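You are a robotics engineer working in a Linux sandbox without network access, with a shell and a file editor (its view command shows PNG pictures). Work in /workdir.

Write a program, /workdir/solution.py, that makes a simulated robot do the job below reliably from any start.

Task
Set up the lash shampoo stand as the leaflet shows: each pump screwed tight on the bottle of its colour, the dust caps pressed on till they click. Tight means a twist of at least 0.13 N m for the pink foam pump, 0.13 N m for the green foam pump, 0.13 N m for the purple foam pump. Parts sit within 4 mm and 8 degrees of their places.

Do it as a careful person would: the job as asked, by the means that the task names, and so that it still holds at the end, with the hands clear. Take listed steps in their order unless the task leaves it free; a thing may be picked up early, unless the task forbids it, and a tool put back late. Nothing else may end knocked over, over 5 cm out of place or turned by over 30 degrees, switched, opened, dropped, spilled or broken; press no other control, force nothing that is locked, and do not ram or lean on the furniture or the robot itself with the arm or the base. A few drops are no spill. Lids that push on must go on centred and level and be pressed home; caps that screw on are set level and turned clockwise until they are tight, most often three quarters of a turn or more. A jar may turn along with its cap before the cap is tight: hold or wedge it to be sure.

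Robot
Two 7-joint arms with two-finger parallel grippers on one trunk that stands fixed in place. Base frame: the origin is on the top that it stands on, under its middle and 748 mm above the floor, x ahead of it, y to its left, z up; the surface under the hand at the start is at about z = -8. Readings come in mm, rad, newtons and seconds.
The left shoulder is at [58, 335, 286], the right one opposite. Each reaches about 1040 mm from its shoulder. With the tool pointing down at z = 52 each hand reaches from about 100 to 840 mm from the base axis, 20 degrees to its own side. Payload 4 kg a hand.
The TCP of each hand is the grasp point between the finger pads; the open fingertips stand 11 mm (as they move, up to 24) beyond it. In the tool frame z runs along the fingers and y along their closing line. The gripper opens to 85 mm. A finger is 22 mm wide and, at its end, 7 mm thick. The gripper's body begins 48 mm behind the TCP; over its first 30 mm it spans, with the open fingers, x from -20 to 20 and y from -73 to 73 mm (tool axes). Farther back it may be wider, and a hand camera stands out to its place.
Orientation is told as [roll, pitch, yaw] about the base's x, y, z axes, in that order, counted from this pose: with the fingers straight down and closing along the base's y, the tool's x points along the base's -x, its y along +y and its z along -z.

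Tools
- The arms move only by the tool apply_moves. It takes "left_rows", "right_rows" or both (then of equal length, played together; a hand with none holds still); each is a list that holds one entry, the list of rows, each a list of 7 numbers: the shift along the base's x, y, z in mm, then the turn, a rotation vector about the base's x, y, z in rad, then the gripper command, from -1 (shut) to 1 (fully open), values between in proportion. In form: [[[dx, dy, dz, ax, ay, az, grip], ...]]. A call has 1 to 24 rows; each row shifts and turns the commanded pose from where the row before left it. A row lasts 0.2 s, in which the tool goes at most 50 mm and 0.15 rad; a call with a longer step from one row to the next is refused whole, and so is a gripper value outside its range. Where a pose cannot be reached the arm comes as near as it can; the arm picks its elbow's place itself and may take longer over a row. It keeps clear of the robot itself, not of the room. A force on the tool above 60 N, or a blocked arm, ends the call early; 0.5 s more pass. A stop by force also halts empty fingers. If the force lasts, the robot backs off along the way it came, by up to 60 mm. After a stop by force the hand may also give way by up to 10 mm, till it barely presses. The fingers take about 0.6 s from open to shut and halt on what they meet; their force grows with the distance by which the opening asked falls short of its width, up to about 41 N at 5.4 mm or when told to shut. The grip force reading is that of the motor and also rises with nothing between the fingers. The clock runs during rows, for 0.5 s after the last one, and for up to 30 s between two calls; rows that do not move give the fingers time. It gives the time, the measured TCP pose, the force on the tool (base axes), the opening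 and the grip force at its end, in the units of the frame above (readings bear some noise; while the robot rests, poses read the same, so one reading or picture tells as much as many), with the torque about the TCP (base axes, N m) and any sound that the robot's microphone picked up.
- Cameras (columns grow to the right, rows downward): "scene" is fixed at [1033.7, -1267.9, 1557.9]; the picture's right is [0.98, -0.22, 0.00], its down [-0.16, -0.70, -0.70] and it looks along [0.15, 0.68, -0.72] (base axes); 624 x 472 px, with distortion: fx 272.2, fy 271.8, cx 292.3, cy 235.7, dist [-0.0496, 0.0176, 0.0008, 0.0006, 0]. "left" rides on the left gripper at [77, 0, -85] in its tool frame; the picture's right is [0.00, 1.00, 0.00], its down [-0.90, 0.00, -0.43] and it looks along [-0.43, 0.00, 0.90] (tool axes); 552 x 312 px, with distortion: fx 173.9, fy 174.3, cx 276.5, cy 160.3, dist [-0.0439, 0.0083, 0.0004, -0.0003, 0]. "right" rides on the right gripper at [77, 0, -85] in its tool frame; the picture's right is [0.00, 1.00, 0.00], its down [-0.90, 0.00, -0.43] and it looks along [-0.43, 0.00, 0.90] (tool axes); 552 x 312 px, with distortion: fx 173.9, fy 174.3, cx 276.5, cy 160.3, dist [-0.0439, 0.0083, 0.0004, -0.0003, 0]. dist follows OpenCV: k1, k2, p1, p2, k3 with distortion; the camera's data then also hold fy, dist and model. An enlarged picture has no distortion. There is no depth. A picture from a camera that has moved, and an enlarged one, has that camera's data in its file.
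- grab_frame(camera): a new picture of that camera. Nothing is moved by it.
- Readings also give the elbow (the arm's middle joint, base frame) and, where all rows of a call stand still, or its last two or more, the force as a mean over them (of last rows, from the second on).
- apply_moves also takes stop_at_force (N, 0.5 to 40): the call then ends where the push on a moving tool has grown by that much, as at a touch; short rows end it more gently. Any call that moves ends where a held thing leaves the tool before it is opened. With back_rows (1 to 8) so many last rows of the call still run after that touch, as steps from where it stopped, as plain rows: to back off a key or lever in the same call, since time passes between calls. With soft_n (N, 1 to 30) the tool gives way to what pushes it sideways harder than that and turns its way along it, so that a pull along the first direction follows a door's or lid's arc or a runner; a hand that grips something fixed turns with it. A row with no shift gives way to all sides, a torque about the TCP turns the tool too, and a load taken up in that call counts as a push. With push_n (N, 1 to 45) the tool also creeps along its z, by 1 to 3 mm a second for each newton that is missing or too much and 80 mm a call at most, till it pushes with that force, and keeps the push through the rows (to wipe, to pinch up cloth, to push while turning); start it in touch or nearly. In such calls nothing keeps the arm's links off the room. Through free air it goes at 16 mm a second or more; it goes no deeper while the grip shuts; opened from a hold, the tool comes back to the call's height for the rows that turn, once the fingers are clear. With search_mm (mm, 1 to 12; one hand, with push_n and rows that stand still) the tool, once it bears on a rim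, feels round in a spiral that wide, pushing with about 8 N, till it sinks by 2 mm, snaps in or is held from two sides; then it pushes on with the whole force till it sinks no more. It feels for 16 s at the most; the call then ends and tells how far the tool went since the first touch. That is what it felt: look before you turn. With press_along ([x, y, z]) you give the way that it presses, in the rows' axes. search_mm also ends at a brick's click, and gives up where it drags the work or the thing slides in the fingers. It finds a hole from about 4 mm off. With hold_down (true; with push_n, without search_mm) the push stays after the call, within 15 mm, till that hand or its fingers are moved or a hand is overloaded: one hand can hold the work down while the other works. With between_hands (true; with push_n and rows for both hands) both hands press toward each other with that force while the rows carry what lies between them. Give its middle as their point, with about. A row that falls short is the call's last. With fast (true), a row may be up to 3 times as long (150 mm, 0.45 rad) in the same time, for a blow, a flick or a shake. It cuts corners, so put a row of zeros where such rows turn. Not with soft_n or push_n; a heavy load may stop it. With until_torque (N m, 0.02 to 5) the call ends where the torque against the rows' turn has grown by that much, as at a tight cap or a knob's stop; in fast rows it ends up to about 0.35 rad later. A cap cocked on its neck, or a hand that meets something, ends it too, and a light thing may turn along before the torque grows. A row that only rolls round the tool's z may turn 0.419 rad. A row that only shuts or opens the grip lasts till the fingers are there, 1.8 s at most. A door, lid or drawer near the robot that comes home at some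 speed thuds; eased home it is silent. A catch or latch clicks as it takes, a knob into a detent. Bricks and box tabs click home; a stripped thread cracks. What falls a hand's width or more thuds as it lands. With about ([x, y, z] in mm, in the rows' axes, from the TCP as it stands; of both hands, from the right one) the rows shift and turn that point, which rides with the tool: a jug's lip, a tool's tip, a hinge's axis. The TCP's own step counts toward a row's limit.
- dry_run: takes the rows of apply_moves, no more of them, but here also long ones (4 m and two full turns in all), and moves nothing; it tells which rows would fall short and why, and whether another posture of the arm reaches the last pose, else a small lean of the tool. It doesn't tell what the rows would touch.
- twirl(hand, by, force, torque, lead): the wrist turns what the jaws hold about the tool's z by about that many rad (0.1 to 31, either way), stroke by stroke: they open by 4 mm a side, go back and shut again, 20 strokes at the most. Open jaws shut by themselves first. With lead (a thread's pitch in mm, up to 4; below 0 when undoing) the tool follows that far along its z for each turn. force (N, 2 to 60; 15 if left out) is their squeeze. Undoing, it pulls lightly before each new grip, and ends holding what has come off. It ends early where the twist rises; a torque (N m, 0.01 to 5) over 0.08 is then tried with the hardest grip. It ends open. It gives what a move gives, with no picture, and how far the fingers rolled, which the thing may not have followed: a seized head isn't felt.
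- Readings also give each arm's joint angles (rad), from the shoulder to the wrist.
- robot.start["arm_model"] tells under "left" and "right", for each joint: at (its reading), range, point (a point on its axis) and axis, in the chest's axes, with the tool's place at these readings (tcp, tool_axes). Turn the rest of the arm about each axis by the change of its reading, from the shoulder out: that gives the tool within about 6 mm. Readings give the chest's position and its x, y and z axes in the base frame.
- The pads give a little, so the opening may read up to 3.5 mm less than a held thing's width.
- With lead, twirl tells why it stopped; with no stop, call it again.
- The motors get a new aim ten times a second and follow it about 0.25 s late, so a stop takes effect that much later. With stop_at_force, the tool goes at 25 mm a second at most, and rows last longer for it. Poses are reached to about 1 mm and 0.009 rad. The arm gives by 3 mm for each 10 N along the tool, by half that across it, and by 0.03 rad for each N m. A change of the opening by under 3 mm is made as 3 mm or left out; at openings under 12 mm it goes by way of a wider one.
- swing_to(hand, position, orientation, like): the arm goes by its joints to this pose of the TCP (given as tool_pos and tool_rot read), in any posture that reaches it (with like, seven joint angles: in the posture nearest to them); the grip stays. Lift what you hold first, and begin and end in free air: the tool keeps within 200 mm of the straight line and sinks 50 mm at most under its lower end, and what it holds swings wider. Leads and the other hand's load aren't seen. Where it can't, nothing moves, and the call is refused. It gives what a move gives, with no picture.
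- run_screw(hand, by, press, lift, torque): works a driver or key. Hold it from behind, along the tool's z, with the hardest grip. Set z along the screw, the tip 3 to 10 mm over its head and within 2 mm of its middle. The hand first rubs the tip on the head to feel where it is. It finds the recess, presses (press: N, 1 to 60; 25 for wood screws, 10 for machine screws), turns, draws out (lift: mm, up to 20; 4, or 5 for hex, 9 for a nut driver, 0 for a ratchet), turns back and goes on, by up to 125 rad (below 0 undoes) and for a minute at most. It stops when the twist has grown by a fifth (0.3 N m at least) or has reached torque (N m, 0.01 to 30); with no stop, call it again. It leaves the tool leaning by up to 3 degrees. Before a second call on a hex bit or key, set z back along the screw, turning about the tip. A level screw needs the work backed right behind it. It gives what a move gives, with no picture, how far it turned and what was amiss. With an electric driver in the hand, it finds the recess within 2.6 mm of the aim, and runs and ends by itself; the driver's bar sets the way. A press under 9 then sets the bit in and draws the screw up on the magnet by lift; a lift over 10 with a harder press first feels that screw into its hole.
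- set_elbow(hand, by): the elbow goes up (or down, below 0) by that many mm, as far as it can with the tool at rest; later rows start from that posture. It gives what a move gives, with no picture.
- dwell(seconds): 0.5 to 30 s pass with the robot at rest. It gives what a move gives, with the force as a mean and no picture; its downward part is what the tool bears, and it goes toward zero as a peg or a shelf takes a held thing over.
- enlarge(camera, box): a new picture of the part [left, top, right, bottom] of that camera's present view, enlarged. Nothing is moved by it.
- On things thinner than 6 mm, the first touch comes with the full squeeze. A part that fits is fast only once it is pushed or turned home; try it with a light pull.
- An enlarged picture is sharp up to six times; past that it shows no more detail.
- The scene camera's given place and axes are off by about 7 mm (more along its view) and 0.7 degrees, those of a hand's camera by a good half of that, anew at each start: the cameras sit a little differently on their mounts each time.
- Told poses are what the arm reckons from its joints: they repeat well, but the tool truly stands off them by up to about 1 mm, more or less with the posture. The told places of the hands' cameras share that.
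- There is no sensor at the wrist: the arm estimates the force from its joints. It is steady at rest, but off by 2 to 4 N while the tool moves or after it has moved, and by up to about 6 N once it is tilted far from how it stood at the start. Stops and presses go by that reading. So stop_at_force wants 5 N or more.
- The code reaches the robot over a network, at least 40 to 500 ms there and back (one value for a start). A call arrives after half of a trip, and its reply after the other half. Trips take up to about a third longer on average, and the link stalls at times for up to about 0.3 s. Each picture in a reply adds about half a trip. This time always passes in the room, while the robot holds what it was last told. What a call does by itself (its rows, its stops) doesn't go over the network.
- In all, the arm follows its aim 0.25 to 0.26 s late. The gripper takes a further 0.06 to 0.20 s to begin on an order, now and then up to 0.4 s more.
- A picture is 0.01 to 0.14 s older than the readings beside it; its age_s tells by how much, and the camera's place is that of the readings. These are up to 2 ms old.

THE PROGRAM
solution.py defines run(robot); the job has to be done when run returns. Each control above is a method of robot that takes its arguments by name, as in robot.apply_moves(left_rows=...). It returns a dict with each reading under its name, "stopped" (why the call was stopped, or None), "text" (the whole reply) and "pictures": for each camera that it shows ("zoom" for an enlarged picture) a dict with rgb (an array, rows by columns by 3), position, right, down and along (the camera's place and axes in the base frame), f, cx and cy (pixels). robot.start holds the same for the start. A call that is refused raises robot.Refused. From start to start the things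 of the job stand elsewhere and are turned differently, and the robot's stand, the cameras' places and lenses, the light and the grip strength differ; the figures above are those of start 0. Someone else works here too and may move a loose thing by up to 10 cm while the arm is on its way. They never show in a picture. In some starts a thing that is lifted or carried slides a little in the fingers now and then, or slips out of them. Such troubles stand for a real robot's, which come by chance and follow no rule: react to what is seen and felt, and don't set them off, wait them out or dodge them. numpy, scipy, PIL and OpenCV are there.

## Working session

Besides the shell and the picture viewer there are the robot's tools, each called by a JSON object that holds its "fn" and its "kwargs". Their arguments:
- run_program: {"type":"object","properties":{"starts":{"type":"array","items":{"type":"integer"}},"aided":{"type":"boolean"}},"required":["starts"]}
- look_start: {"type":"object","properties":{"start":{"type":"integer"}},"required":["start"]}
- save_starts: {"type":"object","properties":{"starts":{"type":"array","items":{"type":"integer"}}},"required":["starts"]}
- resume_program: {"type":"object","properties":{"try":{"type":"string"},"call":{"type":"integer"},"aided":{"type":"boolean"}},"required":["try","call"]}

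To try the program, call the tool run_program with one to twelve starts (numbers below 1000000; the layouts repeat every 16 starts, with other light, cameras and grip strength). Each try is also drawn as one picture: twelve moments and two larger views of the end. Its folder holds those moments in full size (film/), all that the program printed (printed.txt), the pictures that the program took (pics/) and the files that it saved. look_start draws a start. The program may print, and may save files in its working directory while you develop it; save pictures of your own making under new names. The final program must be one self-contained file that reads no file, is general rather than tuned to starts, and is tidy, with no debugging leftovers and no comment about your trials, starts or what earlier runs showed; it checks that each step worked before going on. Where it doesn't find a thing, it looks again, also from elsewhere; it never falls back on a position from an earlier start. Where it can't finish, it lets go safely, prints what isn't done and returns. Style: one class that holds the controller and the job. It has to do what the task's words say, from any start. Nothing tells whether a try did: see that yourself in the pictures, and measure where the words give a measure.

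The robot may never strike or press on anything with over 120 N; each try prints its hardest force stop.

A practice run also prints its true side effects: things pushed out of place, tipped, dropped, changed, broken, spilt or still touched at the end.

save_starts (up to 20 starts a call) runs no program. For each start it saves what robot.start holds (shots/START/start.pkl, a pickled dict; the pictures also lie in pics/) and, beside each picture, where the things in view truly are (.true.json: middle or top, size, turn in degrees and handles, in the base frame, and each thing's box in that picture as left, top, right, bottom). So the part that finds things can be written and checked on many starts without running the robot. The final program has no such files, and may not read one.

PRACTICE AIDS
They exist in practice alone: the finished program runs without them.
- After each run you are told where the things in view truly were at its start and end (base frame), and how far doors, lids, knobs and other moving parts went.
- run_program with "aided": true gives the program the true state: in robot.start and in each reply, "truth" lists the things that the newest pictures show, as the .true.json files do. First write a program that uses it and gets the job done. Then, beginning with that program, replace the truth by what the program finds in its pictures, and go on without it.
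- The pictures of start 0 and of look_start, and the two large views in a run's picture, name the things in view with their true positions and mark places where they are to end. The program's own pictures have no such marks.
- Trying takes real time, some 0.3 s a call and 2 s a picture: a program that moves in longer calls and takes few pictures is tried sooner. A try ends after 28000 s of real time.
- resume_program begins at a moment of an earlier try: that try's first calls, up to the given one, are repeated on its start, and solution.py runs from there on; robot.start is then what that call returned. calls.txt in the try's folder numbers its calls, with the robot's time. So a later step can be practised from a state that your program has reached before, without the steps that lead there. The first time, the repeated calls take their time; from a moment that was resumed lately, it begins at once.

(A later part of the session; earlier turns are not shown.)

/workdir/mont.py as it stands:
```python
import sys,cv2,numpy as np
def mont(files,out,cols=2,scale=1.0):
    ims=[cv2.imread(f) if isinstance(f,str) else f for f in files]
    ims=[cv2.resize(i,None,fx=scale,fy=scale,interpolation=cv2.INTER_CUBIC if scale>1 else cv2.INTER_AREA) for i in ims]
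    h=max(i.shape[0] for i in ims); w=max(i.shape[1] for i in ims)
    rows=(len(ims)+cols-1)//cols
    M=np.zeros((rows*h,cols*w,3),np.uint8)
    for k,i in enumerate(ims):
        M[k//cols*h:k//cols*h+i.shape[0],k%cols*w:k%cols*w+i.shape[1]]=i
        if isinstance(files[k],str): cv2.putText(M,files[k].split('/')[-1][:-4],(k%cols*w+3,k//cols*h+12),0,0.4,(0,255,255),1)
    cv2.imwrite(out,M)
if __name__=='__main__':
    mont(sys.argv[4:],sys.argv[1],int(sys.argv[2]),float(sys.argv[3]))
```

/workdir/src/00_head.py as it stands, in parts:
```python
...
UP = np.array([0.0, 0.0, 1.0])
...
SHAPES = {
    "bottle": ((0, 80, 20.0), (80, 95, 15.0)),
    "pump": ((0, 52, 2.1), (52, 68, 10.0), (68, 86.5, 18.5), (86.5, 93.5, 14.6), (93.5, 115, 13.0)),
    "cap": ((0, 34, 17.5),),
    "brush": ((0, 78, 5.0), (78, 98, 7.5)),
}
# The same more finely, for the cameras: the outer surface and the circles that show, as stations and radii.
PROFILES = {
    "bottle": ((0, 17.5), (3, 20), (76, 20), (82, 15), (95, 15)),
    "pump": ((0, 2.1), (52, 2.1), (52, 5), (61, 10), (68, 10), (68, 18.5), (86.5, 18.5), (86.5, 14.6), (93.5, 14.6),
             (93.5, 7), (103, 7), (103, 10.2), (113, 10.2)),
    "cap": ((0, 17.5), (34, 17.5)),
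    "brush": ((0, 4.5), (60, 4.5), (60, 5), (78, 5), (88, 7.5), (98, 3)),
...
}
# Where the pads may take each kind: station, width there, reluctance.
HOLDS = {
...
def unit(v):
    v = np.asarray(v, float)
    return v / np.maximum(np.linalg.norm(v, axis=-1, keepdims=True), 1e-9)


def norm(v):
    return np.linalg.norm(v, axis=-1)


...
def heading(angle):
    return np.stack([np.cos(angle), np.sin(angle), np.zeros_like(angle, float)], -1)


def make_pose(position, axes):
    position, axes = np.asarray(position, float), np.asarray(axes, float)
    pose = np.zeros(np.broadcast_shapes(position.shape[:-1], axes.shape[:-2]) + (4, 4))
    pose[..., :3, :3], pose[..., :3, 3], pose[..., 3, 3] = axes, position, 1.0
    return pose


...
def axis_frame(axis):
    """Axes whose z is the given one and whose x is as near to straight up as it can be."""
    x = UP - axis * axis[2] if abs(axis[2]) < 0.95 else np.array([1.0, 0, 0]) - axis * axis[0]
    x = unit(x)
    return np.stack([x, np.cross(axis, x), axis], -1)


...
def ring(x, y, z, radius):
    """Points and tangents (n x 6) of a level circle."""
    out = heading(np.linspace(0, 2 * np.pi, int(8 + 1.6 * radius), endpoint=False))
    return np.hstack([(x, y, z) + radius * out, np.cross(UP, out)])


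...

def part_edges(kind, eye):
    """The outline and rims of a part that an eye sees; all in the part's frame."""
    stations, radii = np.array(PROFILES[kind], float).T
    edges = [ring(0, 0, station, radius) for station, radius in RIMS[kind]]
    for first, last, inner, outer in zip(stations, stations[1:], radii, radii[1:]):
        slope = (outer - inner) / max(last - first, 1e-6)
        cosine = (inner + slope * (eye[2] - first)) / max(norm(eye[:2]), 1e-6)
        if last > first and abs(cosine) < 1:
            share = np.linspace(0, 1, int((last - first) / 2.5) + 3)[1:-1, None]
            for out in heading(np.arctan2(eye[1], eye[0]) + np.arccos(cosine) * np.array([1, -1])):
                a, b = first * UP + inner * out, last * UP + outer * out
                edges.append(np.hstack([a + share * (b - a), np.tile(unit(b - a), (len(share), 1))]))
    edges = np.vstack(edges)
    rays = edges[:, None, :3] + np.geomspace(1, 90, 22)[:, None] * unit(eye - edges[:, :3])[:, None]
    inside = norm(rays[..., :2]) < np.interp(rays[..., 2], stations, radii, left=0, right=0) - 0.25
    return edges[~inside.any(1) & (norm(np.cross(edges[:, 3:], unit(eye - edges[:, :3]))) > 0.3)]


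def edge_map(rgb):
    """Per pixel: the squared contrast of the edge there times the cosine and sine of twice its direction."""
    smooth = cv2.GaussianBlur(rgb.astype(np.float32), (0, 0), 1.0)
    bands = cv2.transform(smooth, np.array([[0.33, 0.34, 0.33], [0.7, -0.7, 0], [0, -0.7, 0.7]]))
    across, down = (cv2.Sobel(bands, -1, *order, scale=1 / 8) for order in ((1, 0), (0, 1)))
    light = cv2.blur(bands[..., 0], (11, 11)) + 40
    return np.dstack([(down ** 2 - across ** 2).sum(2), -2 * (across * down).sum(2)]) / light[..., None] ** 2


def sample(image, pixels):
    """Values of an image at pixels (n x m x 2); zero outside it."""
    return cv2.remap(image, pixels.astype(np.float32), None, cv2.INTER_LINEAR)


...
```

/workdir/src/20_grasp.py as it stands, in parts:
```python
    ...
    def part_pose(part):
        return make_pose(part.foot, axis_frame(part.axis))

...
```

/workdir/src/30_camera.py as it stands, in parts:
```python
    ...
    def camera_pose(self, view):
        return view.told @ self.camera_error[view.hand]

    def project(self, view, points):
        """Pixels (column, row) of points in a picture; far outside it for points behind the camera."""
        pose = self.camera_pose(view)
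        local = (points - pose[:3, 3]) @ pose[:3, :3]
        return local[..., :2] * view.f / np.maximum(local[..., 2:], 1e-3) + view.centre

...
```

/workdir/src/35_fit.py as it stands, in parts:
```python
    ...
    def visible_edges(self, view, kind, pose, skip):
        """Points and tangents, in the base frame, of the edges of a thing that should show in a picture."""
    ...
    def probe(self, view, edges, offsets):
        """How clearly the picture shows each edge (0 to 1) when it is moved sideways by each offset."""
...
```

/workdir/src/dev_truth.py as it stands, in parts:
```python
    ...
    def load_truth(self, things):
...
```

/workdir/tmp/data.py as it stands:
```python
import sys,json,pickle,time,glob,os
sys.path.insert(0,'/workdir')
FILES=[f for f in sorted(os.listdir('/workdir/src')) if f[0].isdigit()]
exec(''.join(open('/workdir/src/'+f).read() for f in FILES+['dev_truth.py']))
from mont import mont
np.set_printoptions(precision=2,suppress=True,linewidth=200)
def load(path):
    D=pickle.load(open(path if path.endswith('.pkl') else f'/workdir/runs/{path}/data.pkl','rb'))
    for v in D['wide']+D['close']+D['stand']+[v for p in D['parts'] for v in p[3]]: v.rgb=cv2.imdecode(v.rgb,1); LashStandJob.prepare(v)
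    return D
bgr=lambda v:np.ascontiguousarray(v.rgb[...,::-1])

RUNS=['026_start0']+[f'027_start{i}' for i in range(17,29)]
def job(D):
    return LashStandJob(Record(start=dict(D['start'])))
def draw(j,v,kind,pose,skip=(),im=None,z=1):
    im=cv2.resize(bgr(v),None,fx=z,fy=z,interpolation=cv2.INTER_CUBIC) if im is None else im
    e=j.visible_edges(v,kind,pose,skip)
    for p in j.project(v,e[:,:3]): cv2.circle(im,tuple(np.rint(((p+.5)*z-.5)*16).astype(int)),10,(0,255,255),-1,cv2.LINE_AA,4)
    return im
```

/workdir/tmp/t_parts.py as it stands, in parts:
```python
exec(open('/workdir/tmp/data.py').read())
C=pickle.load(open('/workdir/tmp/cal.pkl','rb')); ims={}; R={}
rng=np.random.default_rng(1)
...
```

View /workdir/tmp/m.png

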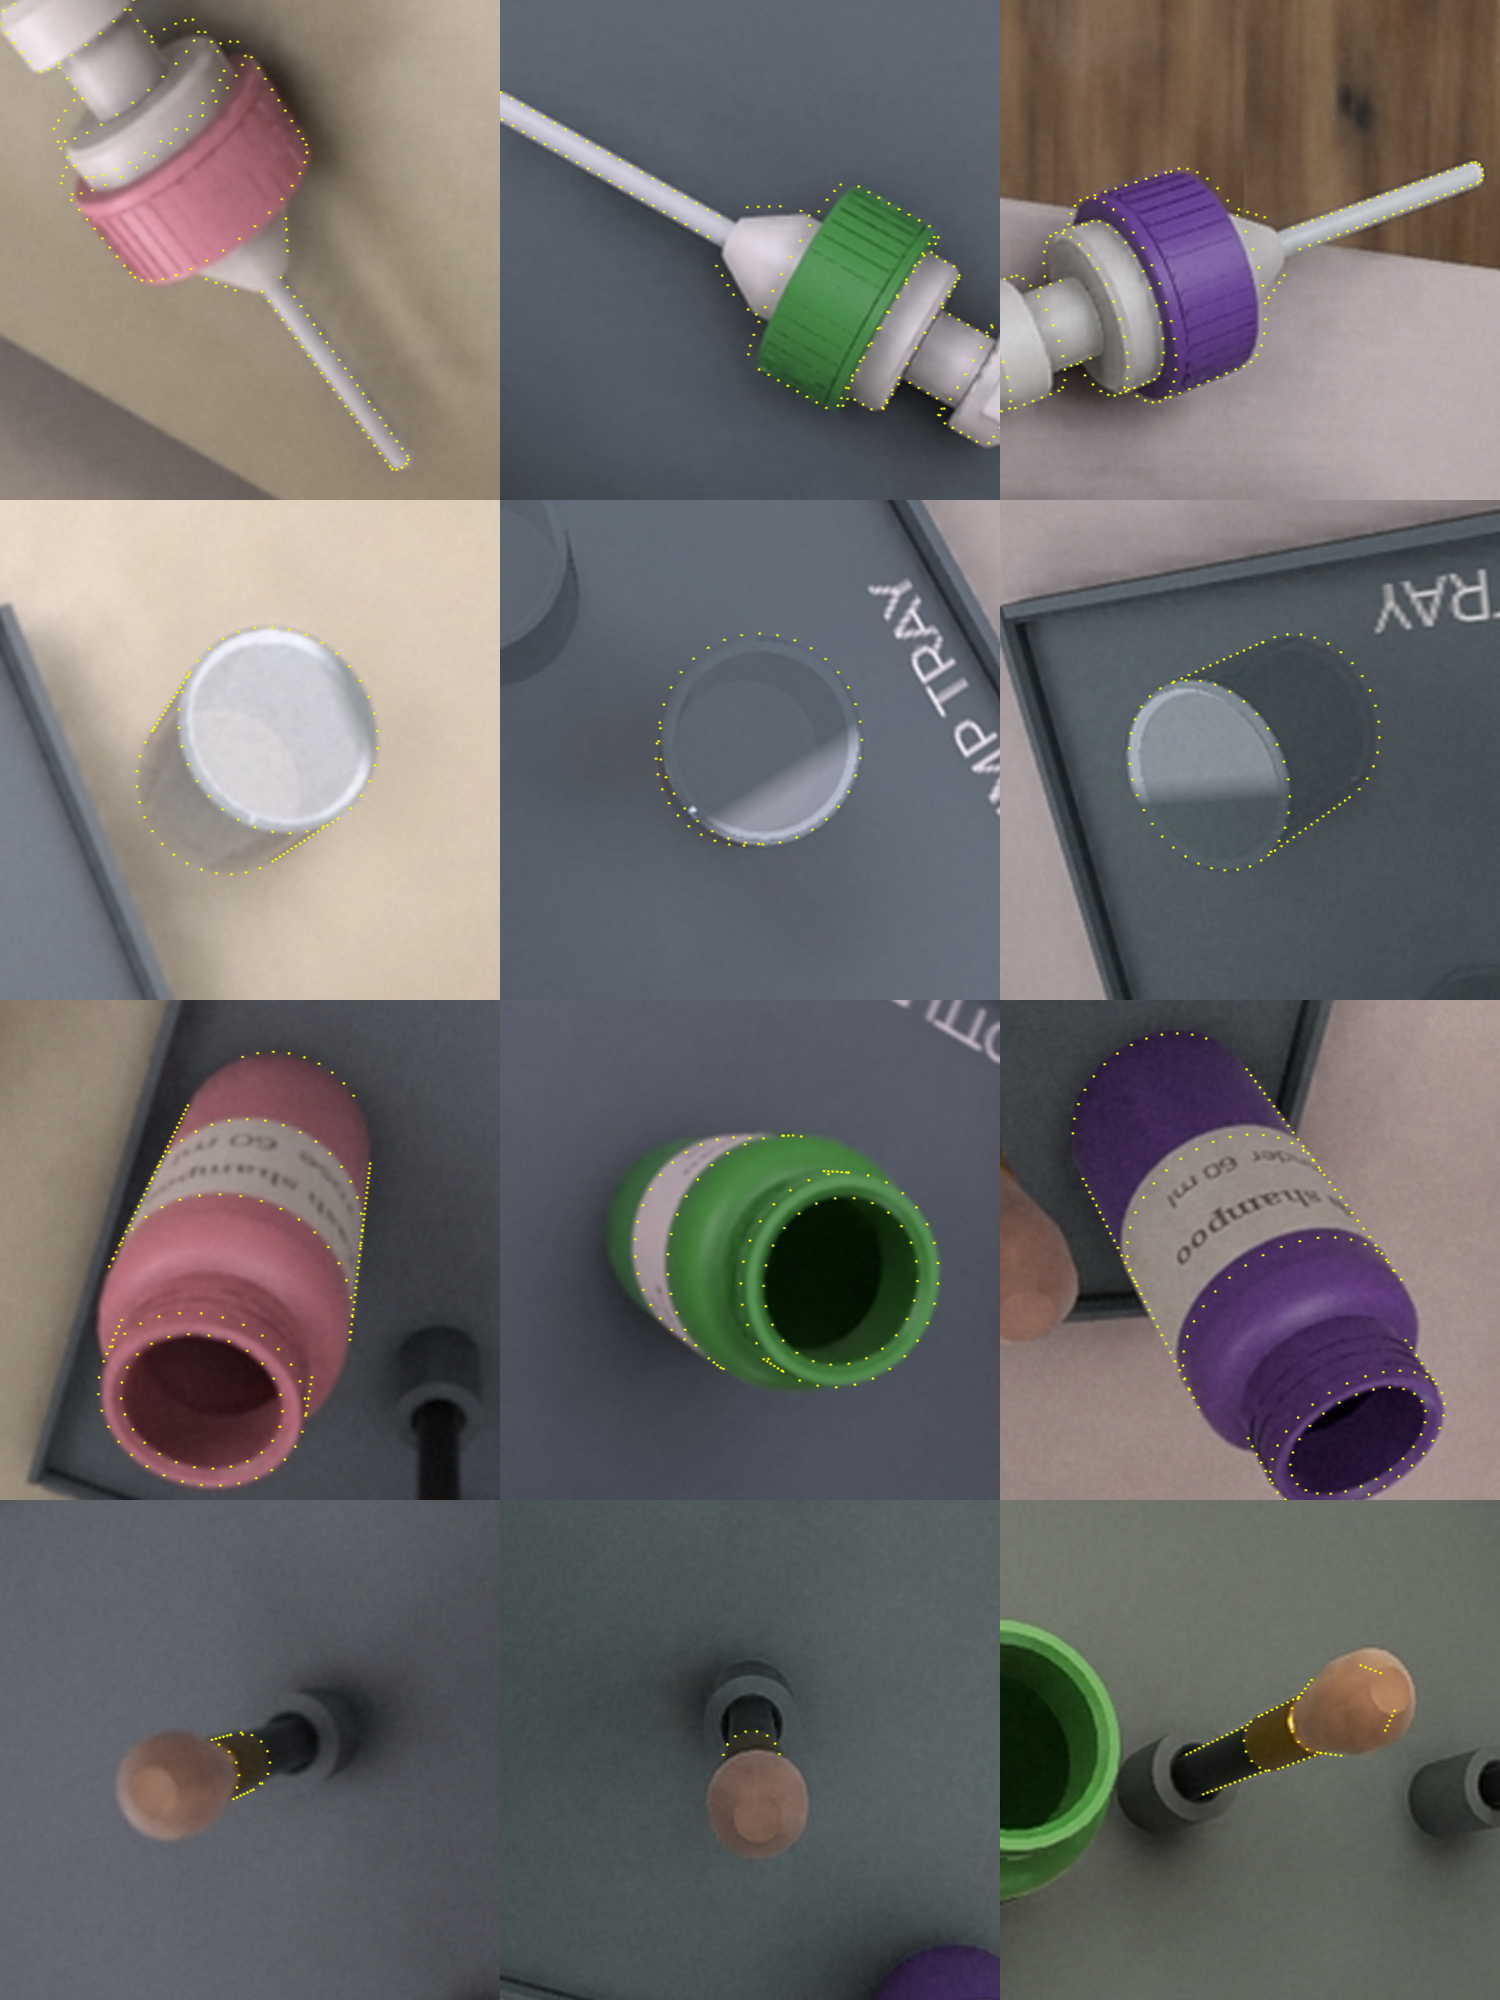

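```bash
cd /workdir && cat > tmp/t_prof.py <<'E'
exec(open('/workdir/tmp/data.py').read())
C=pickle.load(open('/workdir/tmp/cal.pkl','rb')); A={}
S=np.arange(-6,121,.25); Rr=np.arange(0,24,.25)
for r in RUNS:
    D=load(r); j=job(D); j.load_truth(D['truth']); j.camera_error,j.stand=C[r]; P=list(j.parts); tb=j.stand[2,3]-32
    for kind,col,c,V in D['parts']:
        if not V: continue
        p=min(P,key=lambda p:norm(p.foot+p.axis*SHAPES[p.kind][-1][1]/2-c)); L=SHAPES[kind][-1][1]
        if kind=='pump':
            best=None; a0=np.arctan2(p.axis[1],p.axis[0])
            for a in a0+np.arange(4)*np.pi/2:
                ax=heading(a)*norm(p.axis[:2])+UP*p.axis[2]; pose=make_pose(c-ax*L/2,axis_frame(ax))
                fr=np.vstack([np.eye(6)[:3]*3,np.c_[np.zeros((2,3)),pose[:3,:2].T*.1]])
                q=j.fit(kind,pose,V,fr,[p])
                if best is None or q[1]>best[1]: best=q
            pose,s=best
        else:
            pose=j.part_pose(p); pose[2,3]=tb+(6 if p.foot[2]>tb+3 else 0)
            pose,s=j.fit(kind,pose,V,np.diag([3,3,1.5,0,0,0])[:2],[p])
        for v in V:
            eye=(j.camera_pose(v)[:3,3]-pose[:3,3])@pose[:3,:3]; a0=np.arctan2(eye[1],eye[0]); rho=norm(eye[:2])
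            s_,r_=np.meshgrid(S,Rr)
            def resp(ang,sil):
                out=heading(ang+0*s_); pts=(s_[...,None]*UP+r_[...,None]*out)@pose[:3,:3].T+pose[:3,3]
                tan=(UP+0*out if sil else np.cross(UP,out))@pose[:3,:3].T
                u=j.project(v,pts); st=j.project(v,pts+tan)-u; an=2*np.arctan2(st[...,1],st[...,0]); f=sample(v.edges,u)
                q=np.sqrt(np.maximum(f[...,0]*np.cos(an)+f[...,1]*np.sin(an),0)); return q/(q+12*v.noise)
            if rho>60:
                for sg in(1,-1): A.setdefault((kind,0),[]).append(resp(a0+sg*np.arccos(r_/rho),1).astype(np.float16))
            A.setdefault((kind,1),[]).append(np.mean([resp(a0+a,0) for a in np.linspace(-1.4,1.4,8)],0).astype(np.float16))
ims=[]
for k in sorted(A):
    m=np.mean(A[k],0,dtype=np.float32); im=cv2.applyColorMap(np.uint8(255*(m/m.max())**1.5),cv2.COLORMAP_INFERNO); im=cv2.resize(im,None,fx=3,fy=3)[::-1].copy()
    for s in range(0,121,10): x=int((s+6)*12+1); cv2.line(im,(x,0),(x,10),(255,255,255)); cv2.putText(im,str(s),(x-8,24),0,.4,(255,255,255))
    for r in range(0,24,5): y=im.shape[0]-2-r*12; cv2.line(im,(0,y),(15,y),(255,255,255))
    pr=np.array(PROFILES[k[0]],float)[:,:2]; cv2.polylines(im,[np.c_[(pr[:,0]+6)*12+1,im.shape[0]-2-pr[:,1]*12].astype(np.int32)],False,(0,255,0),1)
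    ims.append(im)
    if k[1]:
        pk=np.argwhere((m==ndimage.maximum_filter(m,9))&(m>.55*m.max())); print(k,[(S[b],Rr[a],round(float(m[a,b]),2)) for a,b in pk[np.argsort(pk[:,1])] if Rr[a]>1.5])
    else: print(k,[(s,Rr[m[:,int((s+6)*4)].argmax()]) for s in range(2,118,4) if s<SHAPES[k[0]][-1][1]])
cv2.imwrite('/workdir/tmp/m.png',cv2.resize(np.vstack(ims),None,fx=.8,fy=.8,interpolation=cv2.INTER_AREA))
E
python3 tmp/t_prof.py | sed 's/np.float64//g'
```

```text
('bottle', 0) [(2, (19.75)), (6, (20.0)), (10, (20.0)), (14, (20.0)), (18, (20.0)), (22, (19.75)), (26, (19.75)), (30, (19.75)), (34, (20.0)), (38, (20.25)), (42, (20.25)), (46, (20.25)), (50, (20.25)), (54, (20.0)), (58, (20.25)), (62, (19.5)), (66, (19.75)), (70, (19.75)), (74, (19.75)), (78, (19.5)), (82, (19.0)), (86, (10.5)), (90, (11.0)), (94, (11.75))]
('bottle', 1) [((3.25), (20.0), 0.61), ((24.0), (20.5), 0.46), ((37.5), (20.5), 0.69), ((57.25), (20.5), 0.46), ((60.0), (19.5), 0.47), ((67.0), (20.0), 0.67), ((74.25), (20.0), 0.49), ((80.5), (14.0), 0.49), ((86.25), (15.0), 0.43), ((94.75), (12.0), 0.78)]
('brush', 0) [(2, (10.0)), (6, (10.0)), (10, (10.0)), (14, (10.25)), (18, (5.5)), (22, (6.0)), (26, (6.0)), (30, (5.75)), (34, (4.0)), (38, (4.0)), (42, (4.25)), (46, (4.25)), (50, (4.5)), (54, (4.5)), (58, (5.0)), (62, (5.0)), (66, (5.0)), (70, (5.25)), (74, (5.5)), (78, (5.5)), (82, (6.5)), (86, (7.25)), (90, (7.5)), (94, (7.25))]
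('brush', 1) [((0.25), (10.0), 0.52), ((24.5), (10.0), 0.49), ((25.0), (6.25), 0.76), ((58.5), (5.0), 0.57), ((76.0), (5.25), 0.53), ((88.75), (7.75), 0.43)]
('cap', 0) [(2, (17.5)), (6, (17.5)), (10, (17.5)), (14, (17.5)), (18, (17.5)), (22, (17.5)), (26, (17.0)), (30, (16.75))]
('cap', 1) [((0.5), (17.5), 0.39), ((32.5), (17.25), 0.49)]
('pump', 0) [(2, (2.25)), (6, (2.25)), (10, (2.25)), (14, (2.25)), (18, (2.25)), (22, (2.25)), (26, (2.25)), (30, (2.25)), (34, (2.25)), (38, (2.25)), (42, (2.25)), (46, (2.25)), (50, (2.25)), (54, (5.0)), (58, (7.25)), (62, (9.5)), (66, (10.0)), (70, (18.75)), (74, (18.75)), (78, (18.75)), (82, (18.75)), (86, (18.5)), (90, (14.75)), (94, (14.75)), (98, (7.0)), (102, (7.0)), (106, (10.75)), (110, (10.5)), (114, (10.25))]
('pump', 1) [((68.5), (10.25), 0.46), ((68.5), (18.0), 0.5), ((68.5), (16.0), 0.49), ((85.75), (18.0), 0.5), ((86.75), (15.5), 0.46), ((93.25), (13.5), 0.44), ((93.5), (6.75), 0.34), ((104.5), (9.25), 0.47), ((105.0), (6.75), 0.46), ((113.25), (10.0), 0.35), ((115.25), (9.0), 0.39)]
```

View /workdir/tmp/m.png

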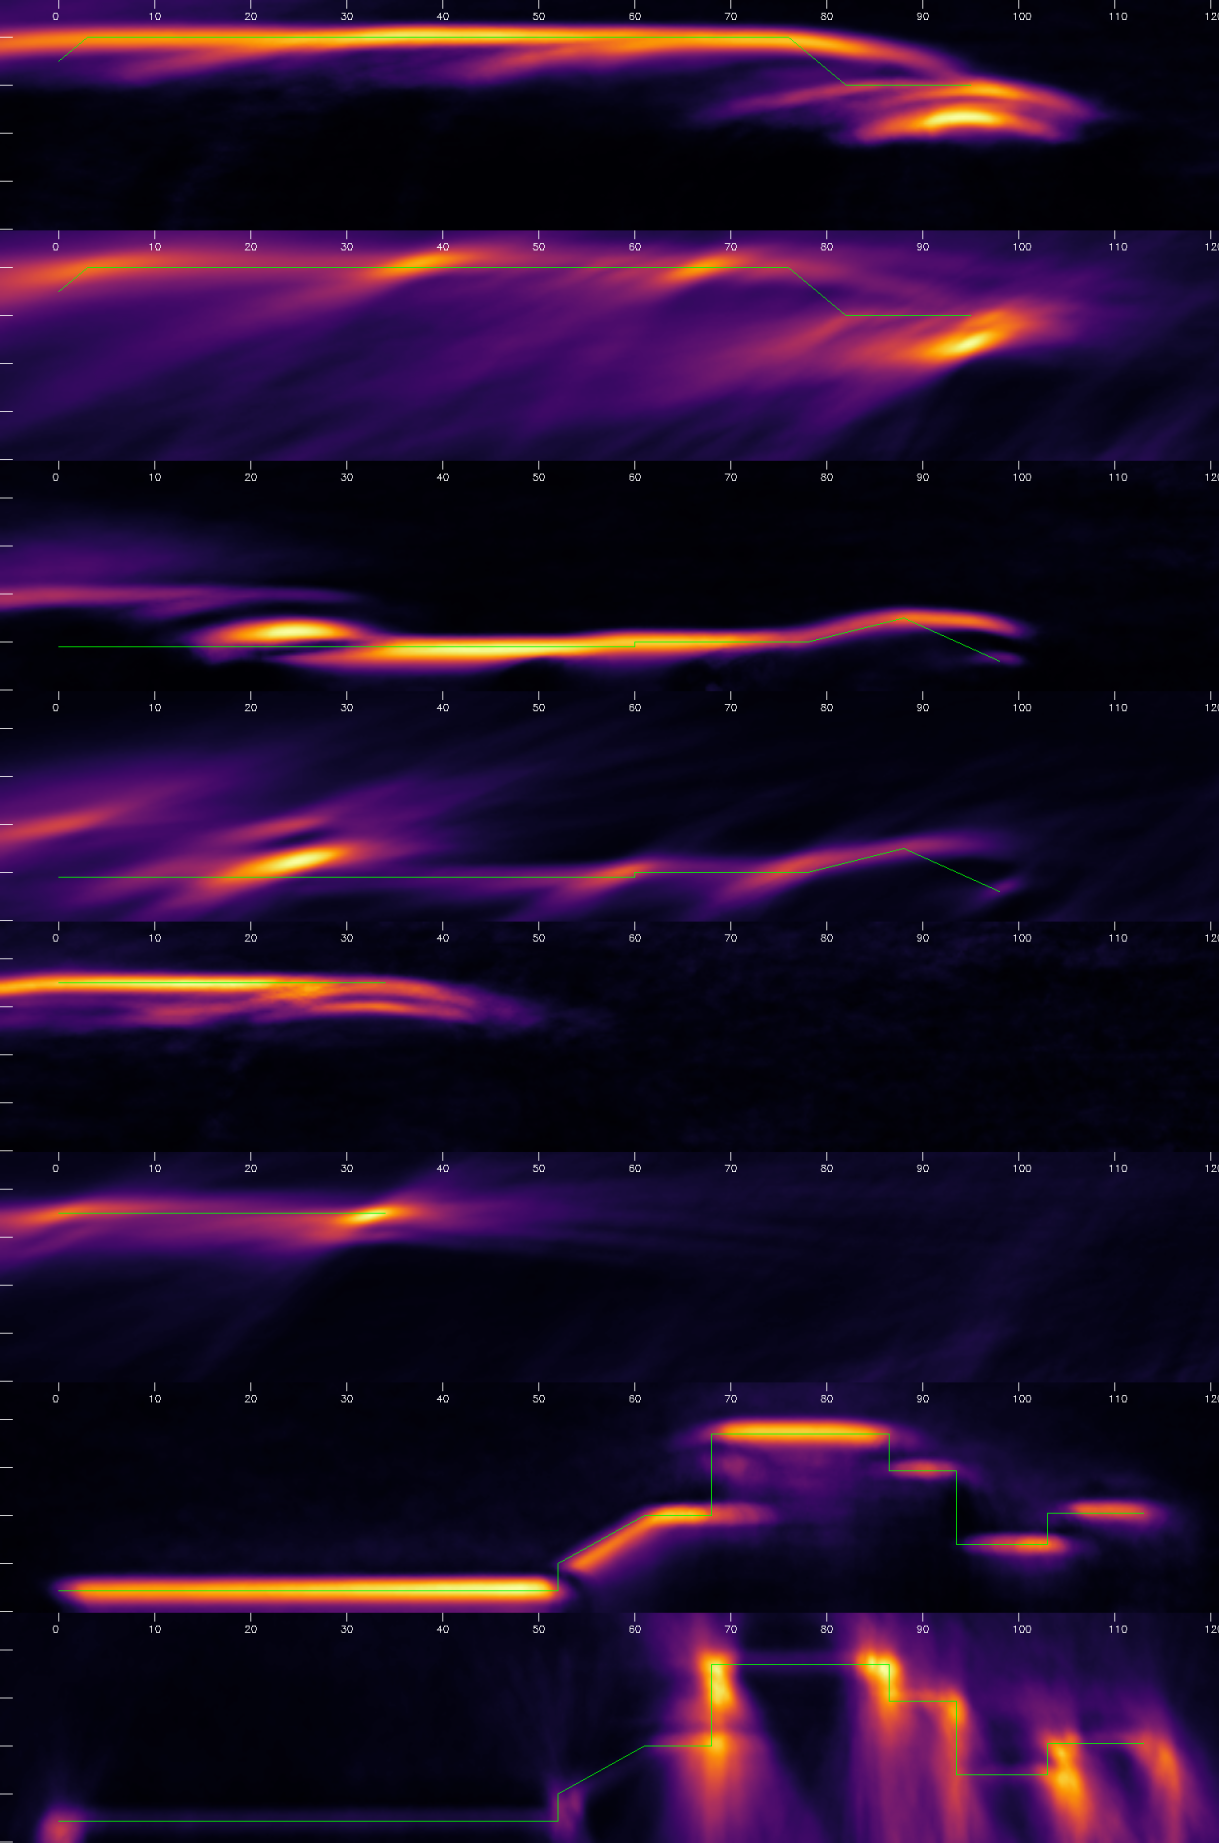

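```bash
cd /workdir && python3 - <<'E'
import re
s=open('src/00_head.py').read()
a=s.index('# The same more finely'); b=s.index('# Where the pads may take')
s=s[:a]+'''# The same more finely, for the cameras: station, radius, and whether that circle shows as a line.
PROFILES = {
    "bottle": ((0, 18, 0), (2, 20, 0), (37, 20.1, 1), (67, 20.1, 1), (75, 20, 0), (79, 18, 0), (81, 14.5, 0),
               (94, 14.8, 0), (95, 14, 0), (95, 12, 1)),
    "pump": ((0, 2.2, 1), (53, 2.2, 0), (53, 4.5, 1), (62.5, 10, 0), (68.5, 10, 0), (68.5, 18.7, 1), (85, 18.7, 0),
             (86.5, 17.5, 0), (86.5, 14.7, 1), (92.5, 14.7, 0), (93.5, 13.5, 0), (93.5, 7, 0), (104.5, 7, 0),
             (104.5, 10.5, 1), (113.5, 10.5, 0)),
    "cap": ((0, 17.5, 1), (32, 17.4, 0), (33.5, 17, 1)),
    "brush": ((0, 3.2, 0), (58.5, 4.8, 1), (76, 5.25, 1), (88.5, 7.6, 0), (94, 6.4, 0), (98, 3.2, 0)),
}
'''+s[b:]
a=s.index('def part_edges'); b=s.index('def edge_map')
s=s[:a]+'''def part_edges(kind, eye):
    """The outline and the lines of a part that an eye sees; all in the part's frame."""
    profile = np.array(PROFILES[kind], float)
    stations, radii = np.r_[0, profile[:, 0], profile[-1, 0]], np.r_[0, profile[:, 1], 0]
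    rise, flare = np.diff(stations), np.diff(radii)
    # A band of the surface faces the eye where rise * (eye . outward) exceeds its limit.
    limits = rise * radii[:-1] + flare * (eye[2] - stations[:-1])
    edges = []
    for k, (station, radius, shows) in enumerate(profile):
        circle = ring(0, 0, station, radius)
        faces = np.outer(circle[:, :2] @ eye[:2] / radius, rise[k:k + 2]) > limits[k:k + 2]
        convex = rise[k] * flare[k + 1] < flare[k] * rise[k + 1]
        edges.append(circle[faces.any(1) & (bool(shows) | (convex & ~faces.all(1)))])
        if abs(limits[k]) < rise[k] * norm(eye[:2]) and rise[k] > 2:
            share = ((np.arange(rise[k] // 2) + 0.5) / (rise[k] // 2))[:, None]
            half_angle = np.arccos(limits[k] / (rise[k] * norm(eye[:2])))
            for out in heading(np.arctan2(eye[1], eye[0]) + np.array([half_angle, -half_angle])):
                along = rise[k] * UP + flare[k] * out
                points = stations[k] * UP + radii[k] * out + share * along
                edges.append(np.hstack([points, np.tile(unit(along), (len(share), 1))]))
    edges = np.vstack(edges)
    sight = unit(eye - edges[:, :3])
    rays = edges[:, None, :3] + np.geomspace(1, 90, 22)[:, None] * sight[:, None]
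    inside = norm(rays[..., :2]) < np.interp(rays[..., 2], stations, radii) - 0.25
    return edges[~inside.any(1) & (norm(np.cross(edges[:, 3:], sight)) > 0.3)]


'''+s[b:]
open('src/00_head.py','w').write(s)
E
cat > tmp/t_opt.py <<'E'
exec(open('/workdir/tmp/data.py').read())
C=pickle.load(open('/workdir/tmp/cal.pkl','rb')); I={}
for r in RUNS:
    D=load(r); j=job(D); j.load_truth(D['truth']); j.camera_error,j.stand=C[r]; P=list(j.parts); tb=j.stand[2,3]-32
    for kind,col,c,V in D['parts']:
        if not V: continue
        p=min(P,key=lambda p:norm(p.foot+p.axis*SHAPES[p.kind][-1][1]/2-c)); L=SHAPES[kind][-1][1]
        if kind=='pump':
            best=None; a0=np.arctan2(p.axis[1],p.axis[0])
            for a in a0+np.arange(4)*np.pi/2:
                ax=heading(a)*norm(p.axis[:2])+UP*p.axis[2]; pose=make_pose(c-ax*L/2,axis_frame(ax))
                fr=np.vstack([np.eye(6)[:3]*3,np.c_[np.zeros((2,3)),pose[:3,:2].T*.1]])
                q=j.fit(kind,pose,V,fr,[p])
                if best is None or q[1]>best[1]: best=q
            pose,s=best
        else:
            pose=j.part_pose(p); pose[2,3]=tb+(6 if p.foot[2]>tb+3 else 0)
            pose,s=j.fit(kind,pose,V,np.diag([3,3,1.5,0,0,0])[:2],[p])
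        for v in V:
            eye=j.camera_pose(v)[:3,3]; side=np.linalg.svd((pose[:3,3]+pose[:3,2]*L*.6-eye)[None])[2][1:]
            q,_=j.fit(kind,pose,[v],np.c_[side*.6,np.zeros((2,3))],[p],rounds=(1,))
            I.setdefault(kind,[]).append((j,v,q,p))
    del D
for kind in I:
    pr=np.array(PROFILES[kind],float); H=np.eye(2*len(pr))*.6; g=np.zeros(2*len(pr)); n=np.zeros(len(pr)); cl=n.copy()
    for j,v,pose,p in I[kind]:
        e=j.visible_edges(v,kind,pose,[p])
        if len(e)<5: continue
        off=np.linspace(-1.5,1.5,31); t,N=j.probe(v,e,off); b=t.argmax(1); w=(t.max(1)>.5)&(abs(off[b])<1.4)
        loc=(e[:,:3]-pose[:3,3])@pose[:3,:3]; Nl=N@pose[:3,:3]; sr=np.c_[loc[:,2],norm(loc[:,:2])]; dn=np.c_[Nl[:,2],(Nl[:,:2]*unit(loc[:,:2])).sum(1)]
        a,bb=pr[:-1,:2],pr[1:,:2]; u=np.clip(((sr[:,None]-a)*(bb-a)).sum(-1)/((bb-a)**2).sum(-1),0,1); k=norm(sr[:,None]-a-u[...,None]*(bb-a)).argmin(1); u=u[np.arange(len(k)),k]
        J=np.zeros((len(k),len(pr),2)); J[np.arange(len(k)),k]=(1-u)[:,None]*dn; J[np.arange(len(k)),k+1]=u[:,None]*dn
        np.add.at(n,k+(u>.5),1); np.add.at(cl,k+(u>.5),w); J=J.reshape(len(k),-1)[w]; H+=J.T@J/len(I[kind]); g+=J.T@off[b][w]/len(I[kind])
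    d=np.linalg.solve(H,g).reshape(-1,2); print(kind); print(np.c_[pr,pr[:,:2]+d,n/len(I[kind]),cl/(n+1e-9)])
E
python3 tmp/t_opt.py
```

```text
pump
[[  0.     2.2    1.     0.25   2.19  29.91   0.95]
 [ 53.     2.2    0.    53.     2.39  24.56   0.97]
 [ 53.     4.5    1.    53.01   4.26  12.9    0.79]
 [ 62.5   10.     0.    62.57  10.     7.58   0.9 ]
 [ 68.5   10.     0.    68.5   10.13   2.     0.91]
 [ 68.5   18.7    1.    68.62  18.47  30.5    0.88]
 [ 85.    18.7    0.    85.    18.78  10.55   0.93]
 [ 86.5   17.5    0.    86.01  17.89   9.96   0.93]
 [ 86.5   14.7    1.    85.77  14.94   4.73   0.89]
 [ 92.5   14.7    0.    92.28  14.73   5.88   0.89]
 [ 93.5   13.5    0.    92.91  13.62   7.79   0.94]
 [ 93.5    7.     0.    93.5    7.09   2.64   0.88]
 [104.5    7.     0.   104.5    7.05   3.72   0.89]
 [104.5   10.5    1.   104.75  10.27  18.29   0.85]
 [113.5   10.5    0.   113.83  10.4   14.31   0.83]]
cap
[[ 0.   17.5   1.    0.24 17.27 22.15  0.88]
 [32.   17.4   0.   32.11 17.15 19.59  0.86]
 [33.5  17.    1.   33.15 17.13 35.    0.85]]
bottle
[[ 0.   18.    0.    0.   18.    0.    0.  ]
 [ 2.   20.    0.    2.18 19.77 26.1   0.92]
 [37.   20.1   1.   36.82 20.18 35.83  0.97]
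 [67.   20.1   1.   66.79 20.   28.12  0.97]
 [75.   20.    0.   75.33 19.77 15.36  0.99]
 [79.   18.    0.   79.15 18.28  0.87  1.  ]
 [81.   14.5   0.   81.01 14.26  4.31  0.79]
 [94.   14.8   0.   94.75 14.73 19.88  0.86]
 [95.   14.    0.   95.4  14.42  2.69  0.61]
 [95.   12.    1.   94.55 11.75 27.    1.  ]]
brush
[[ 0.    3.2   0.    0.    3.05  6.38  0.19]
 [58.5   4.8   1.   57.97  4.84 31.27  0.97]
 [76.    5.25  1.   75.68  5.19 15.69  0.99]
 [88.5   7.6   0.   88.75  7.66 12.04  1.  ]
 [94.    6.4   0.   94.09  7.07  7.54  0.98]
 [98.    3.2   0.   97.95  3.15  1.15  1.  ]]
```

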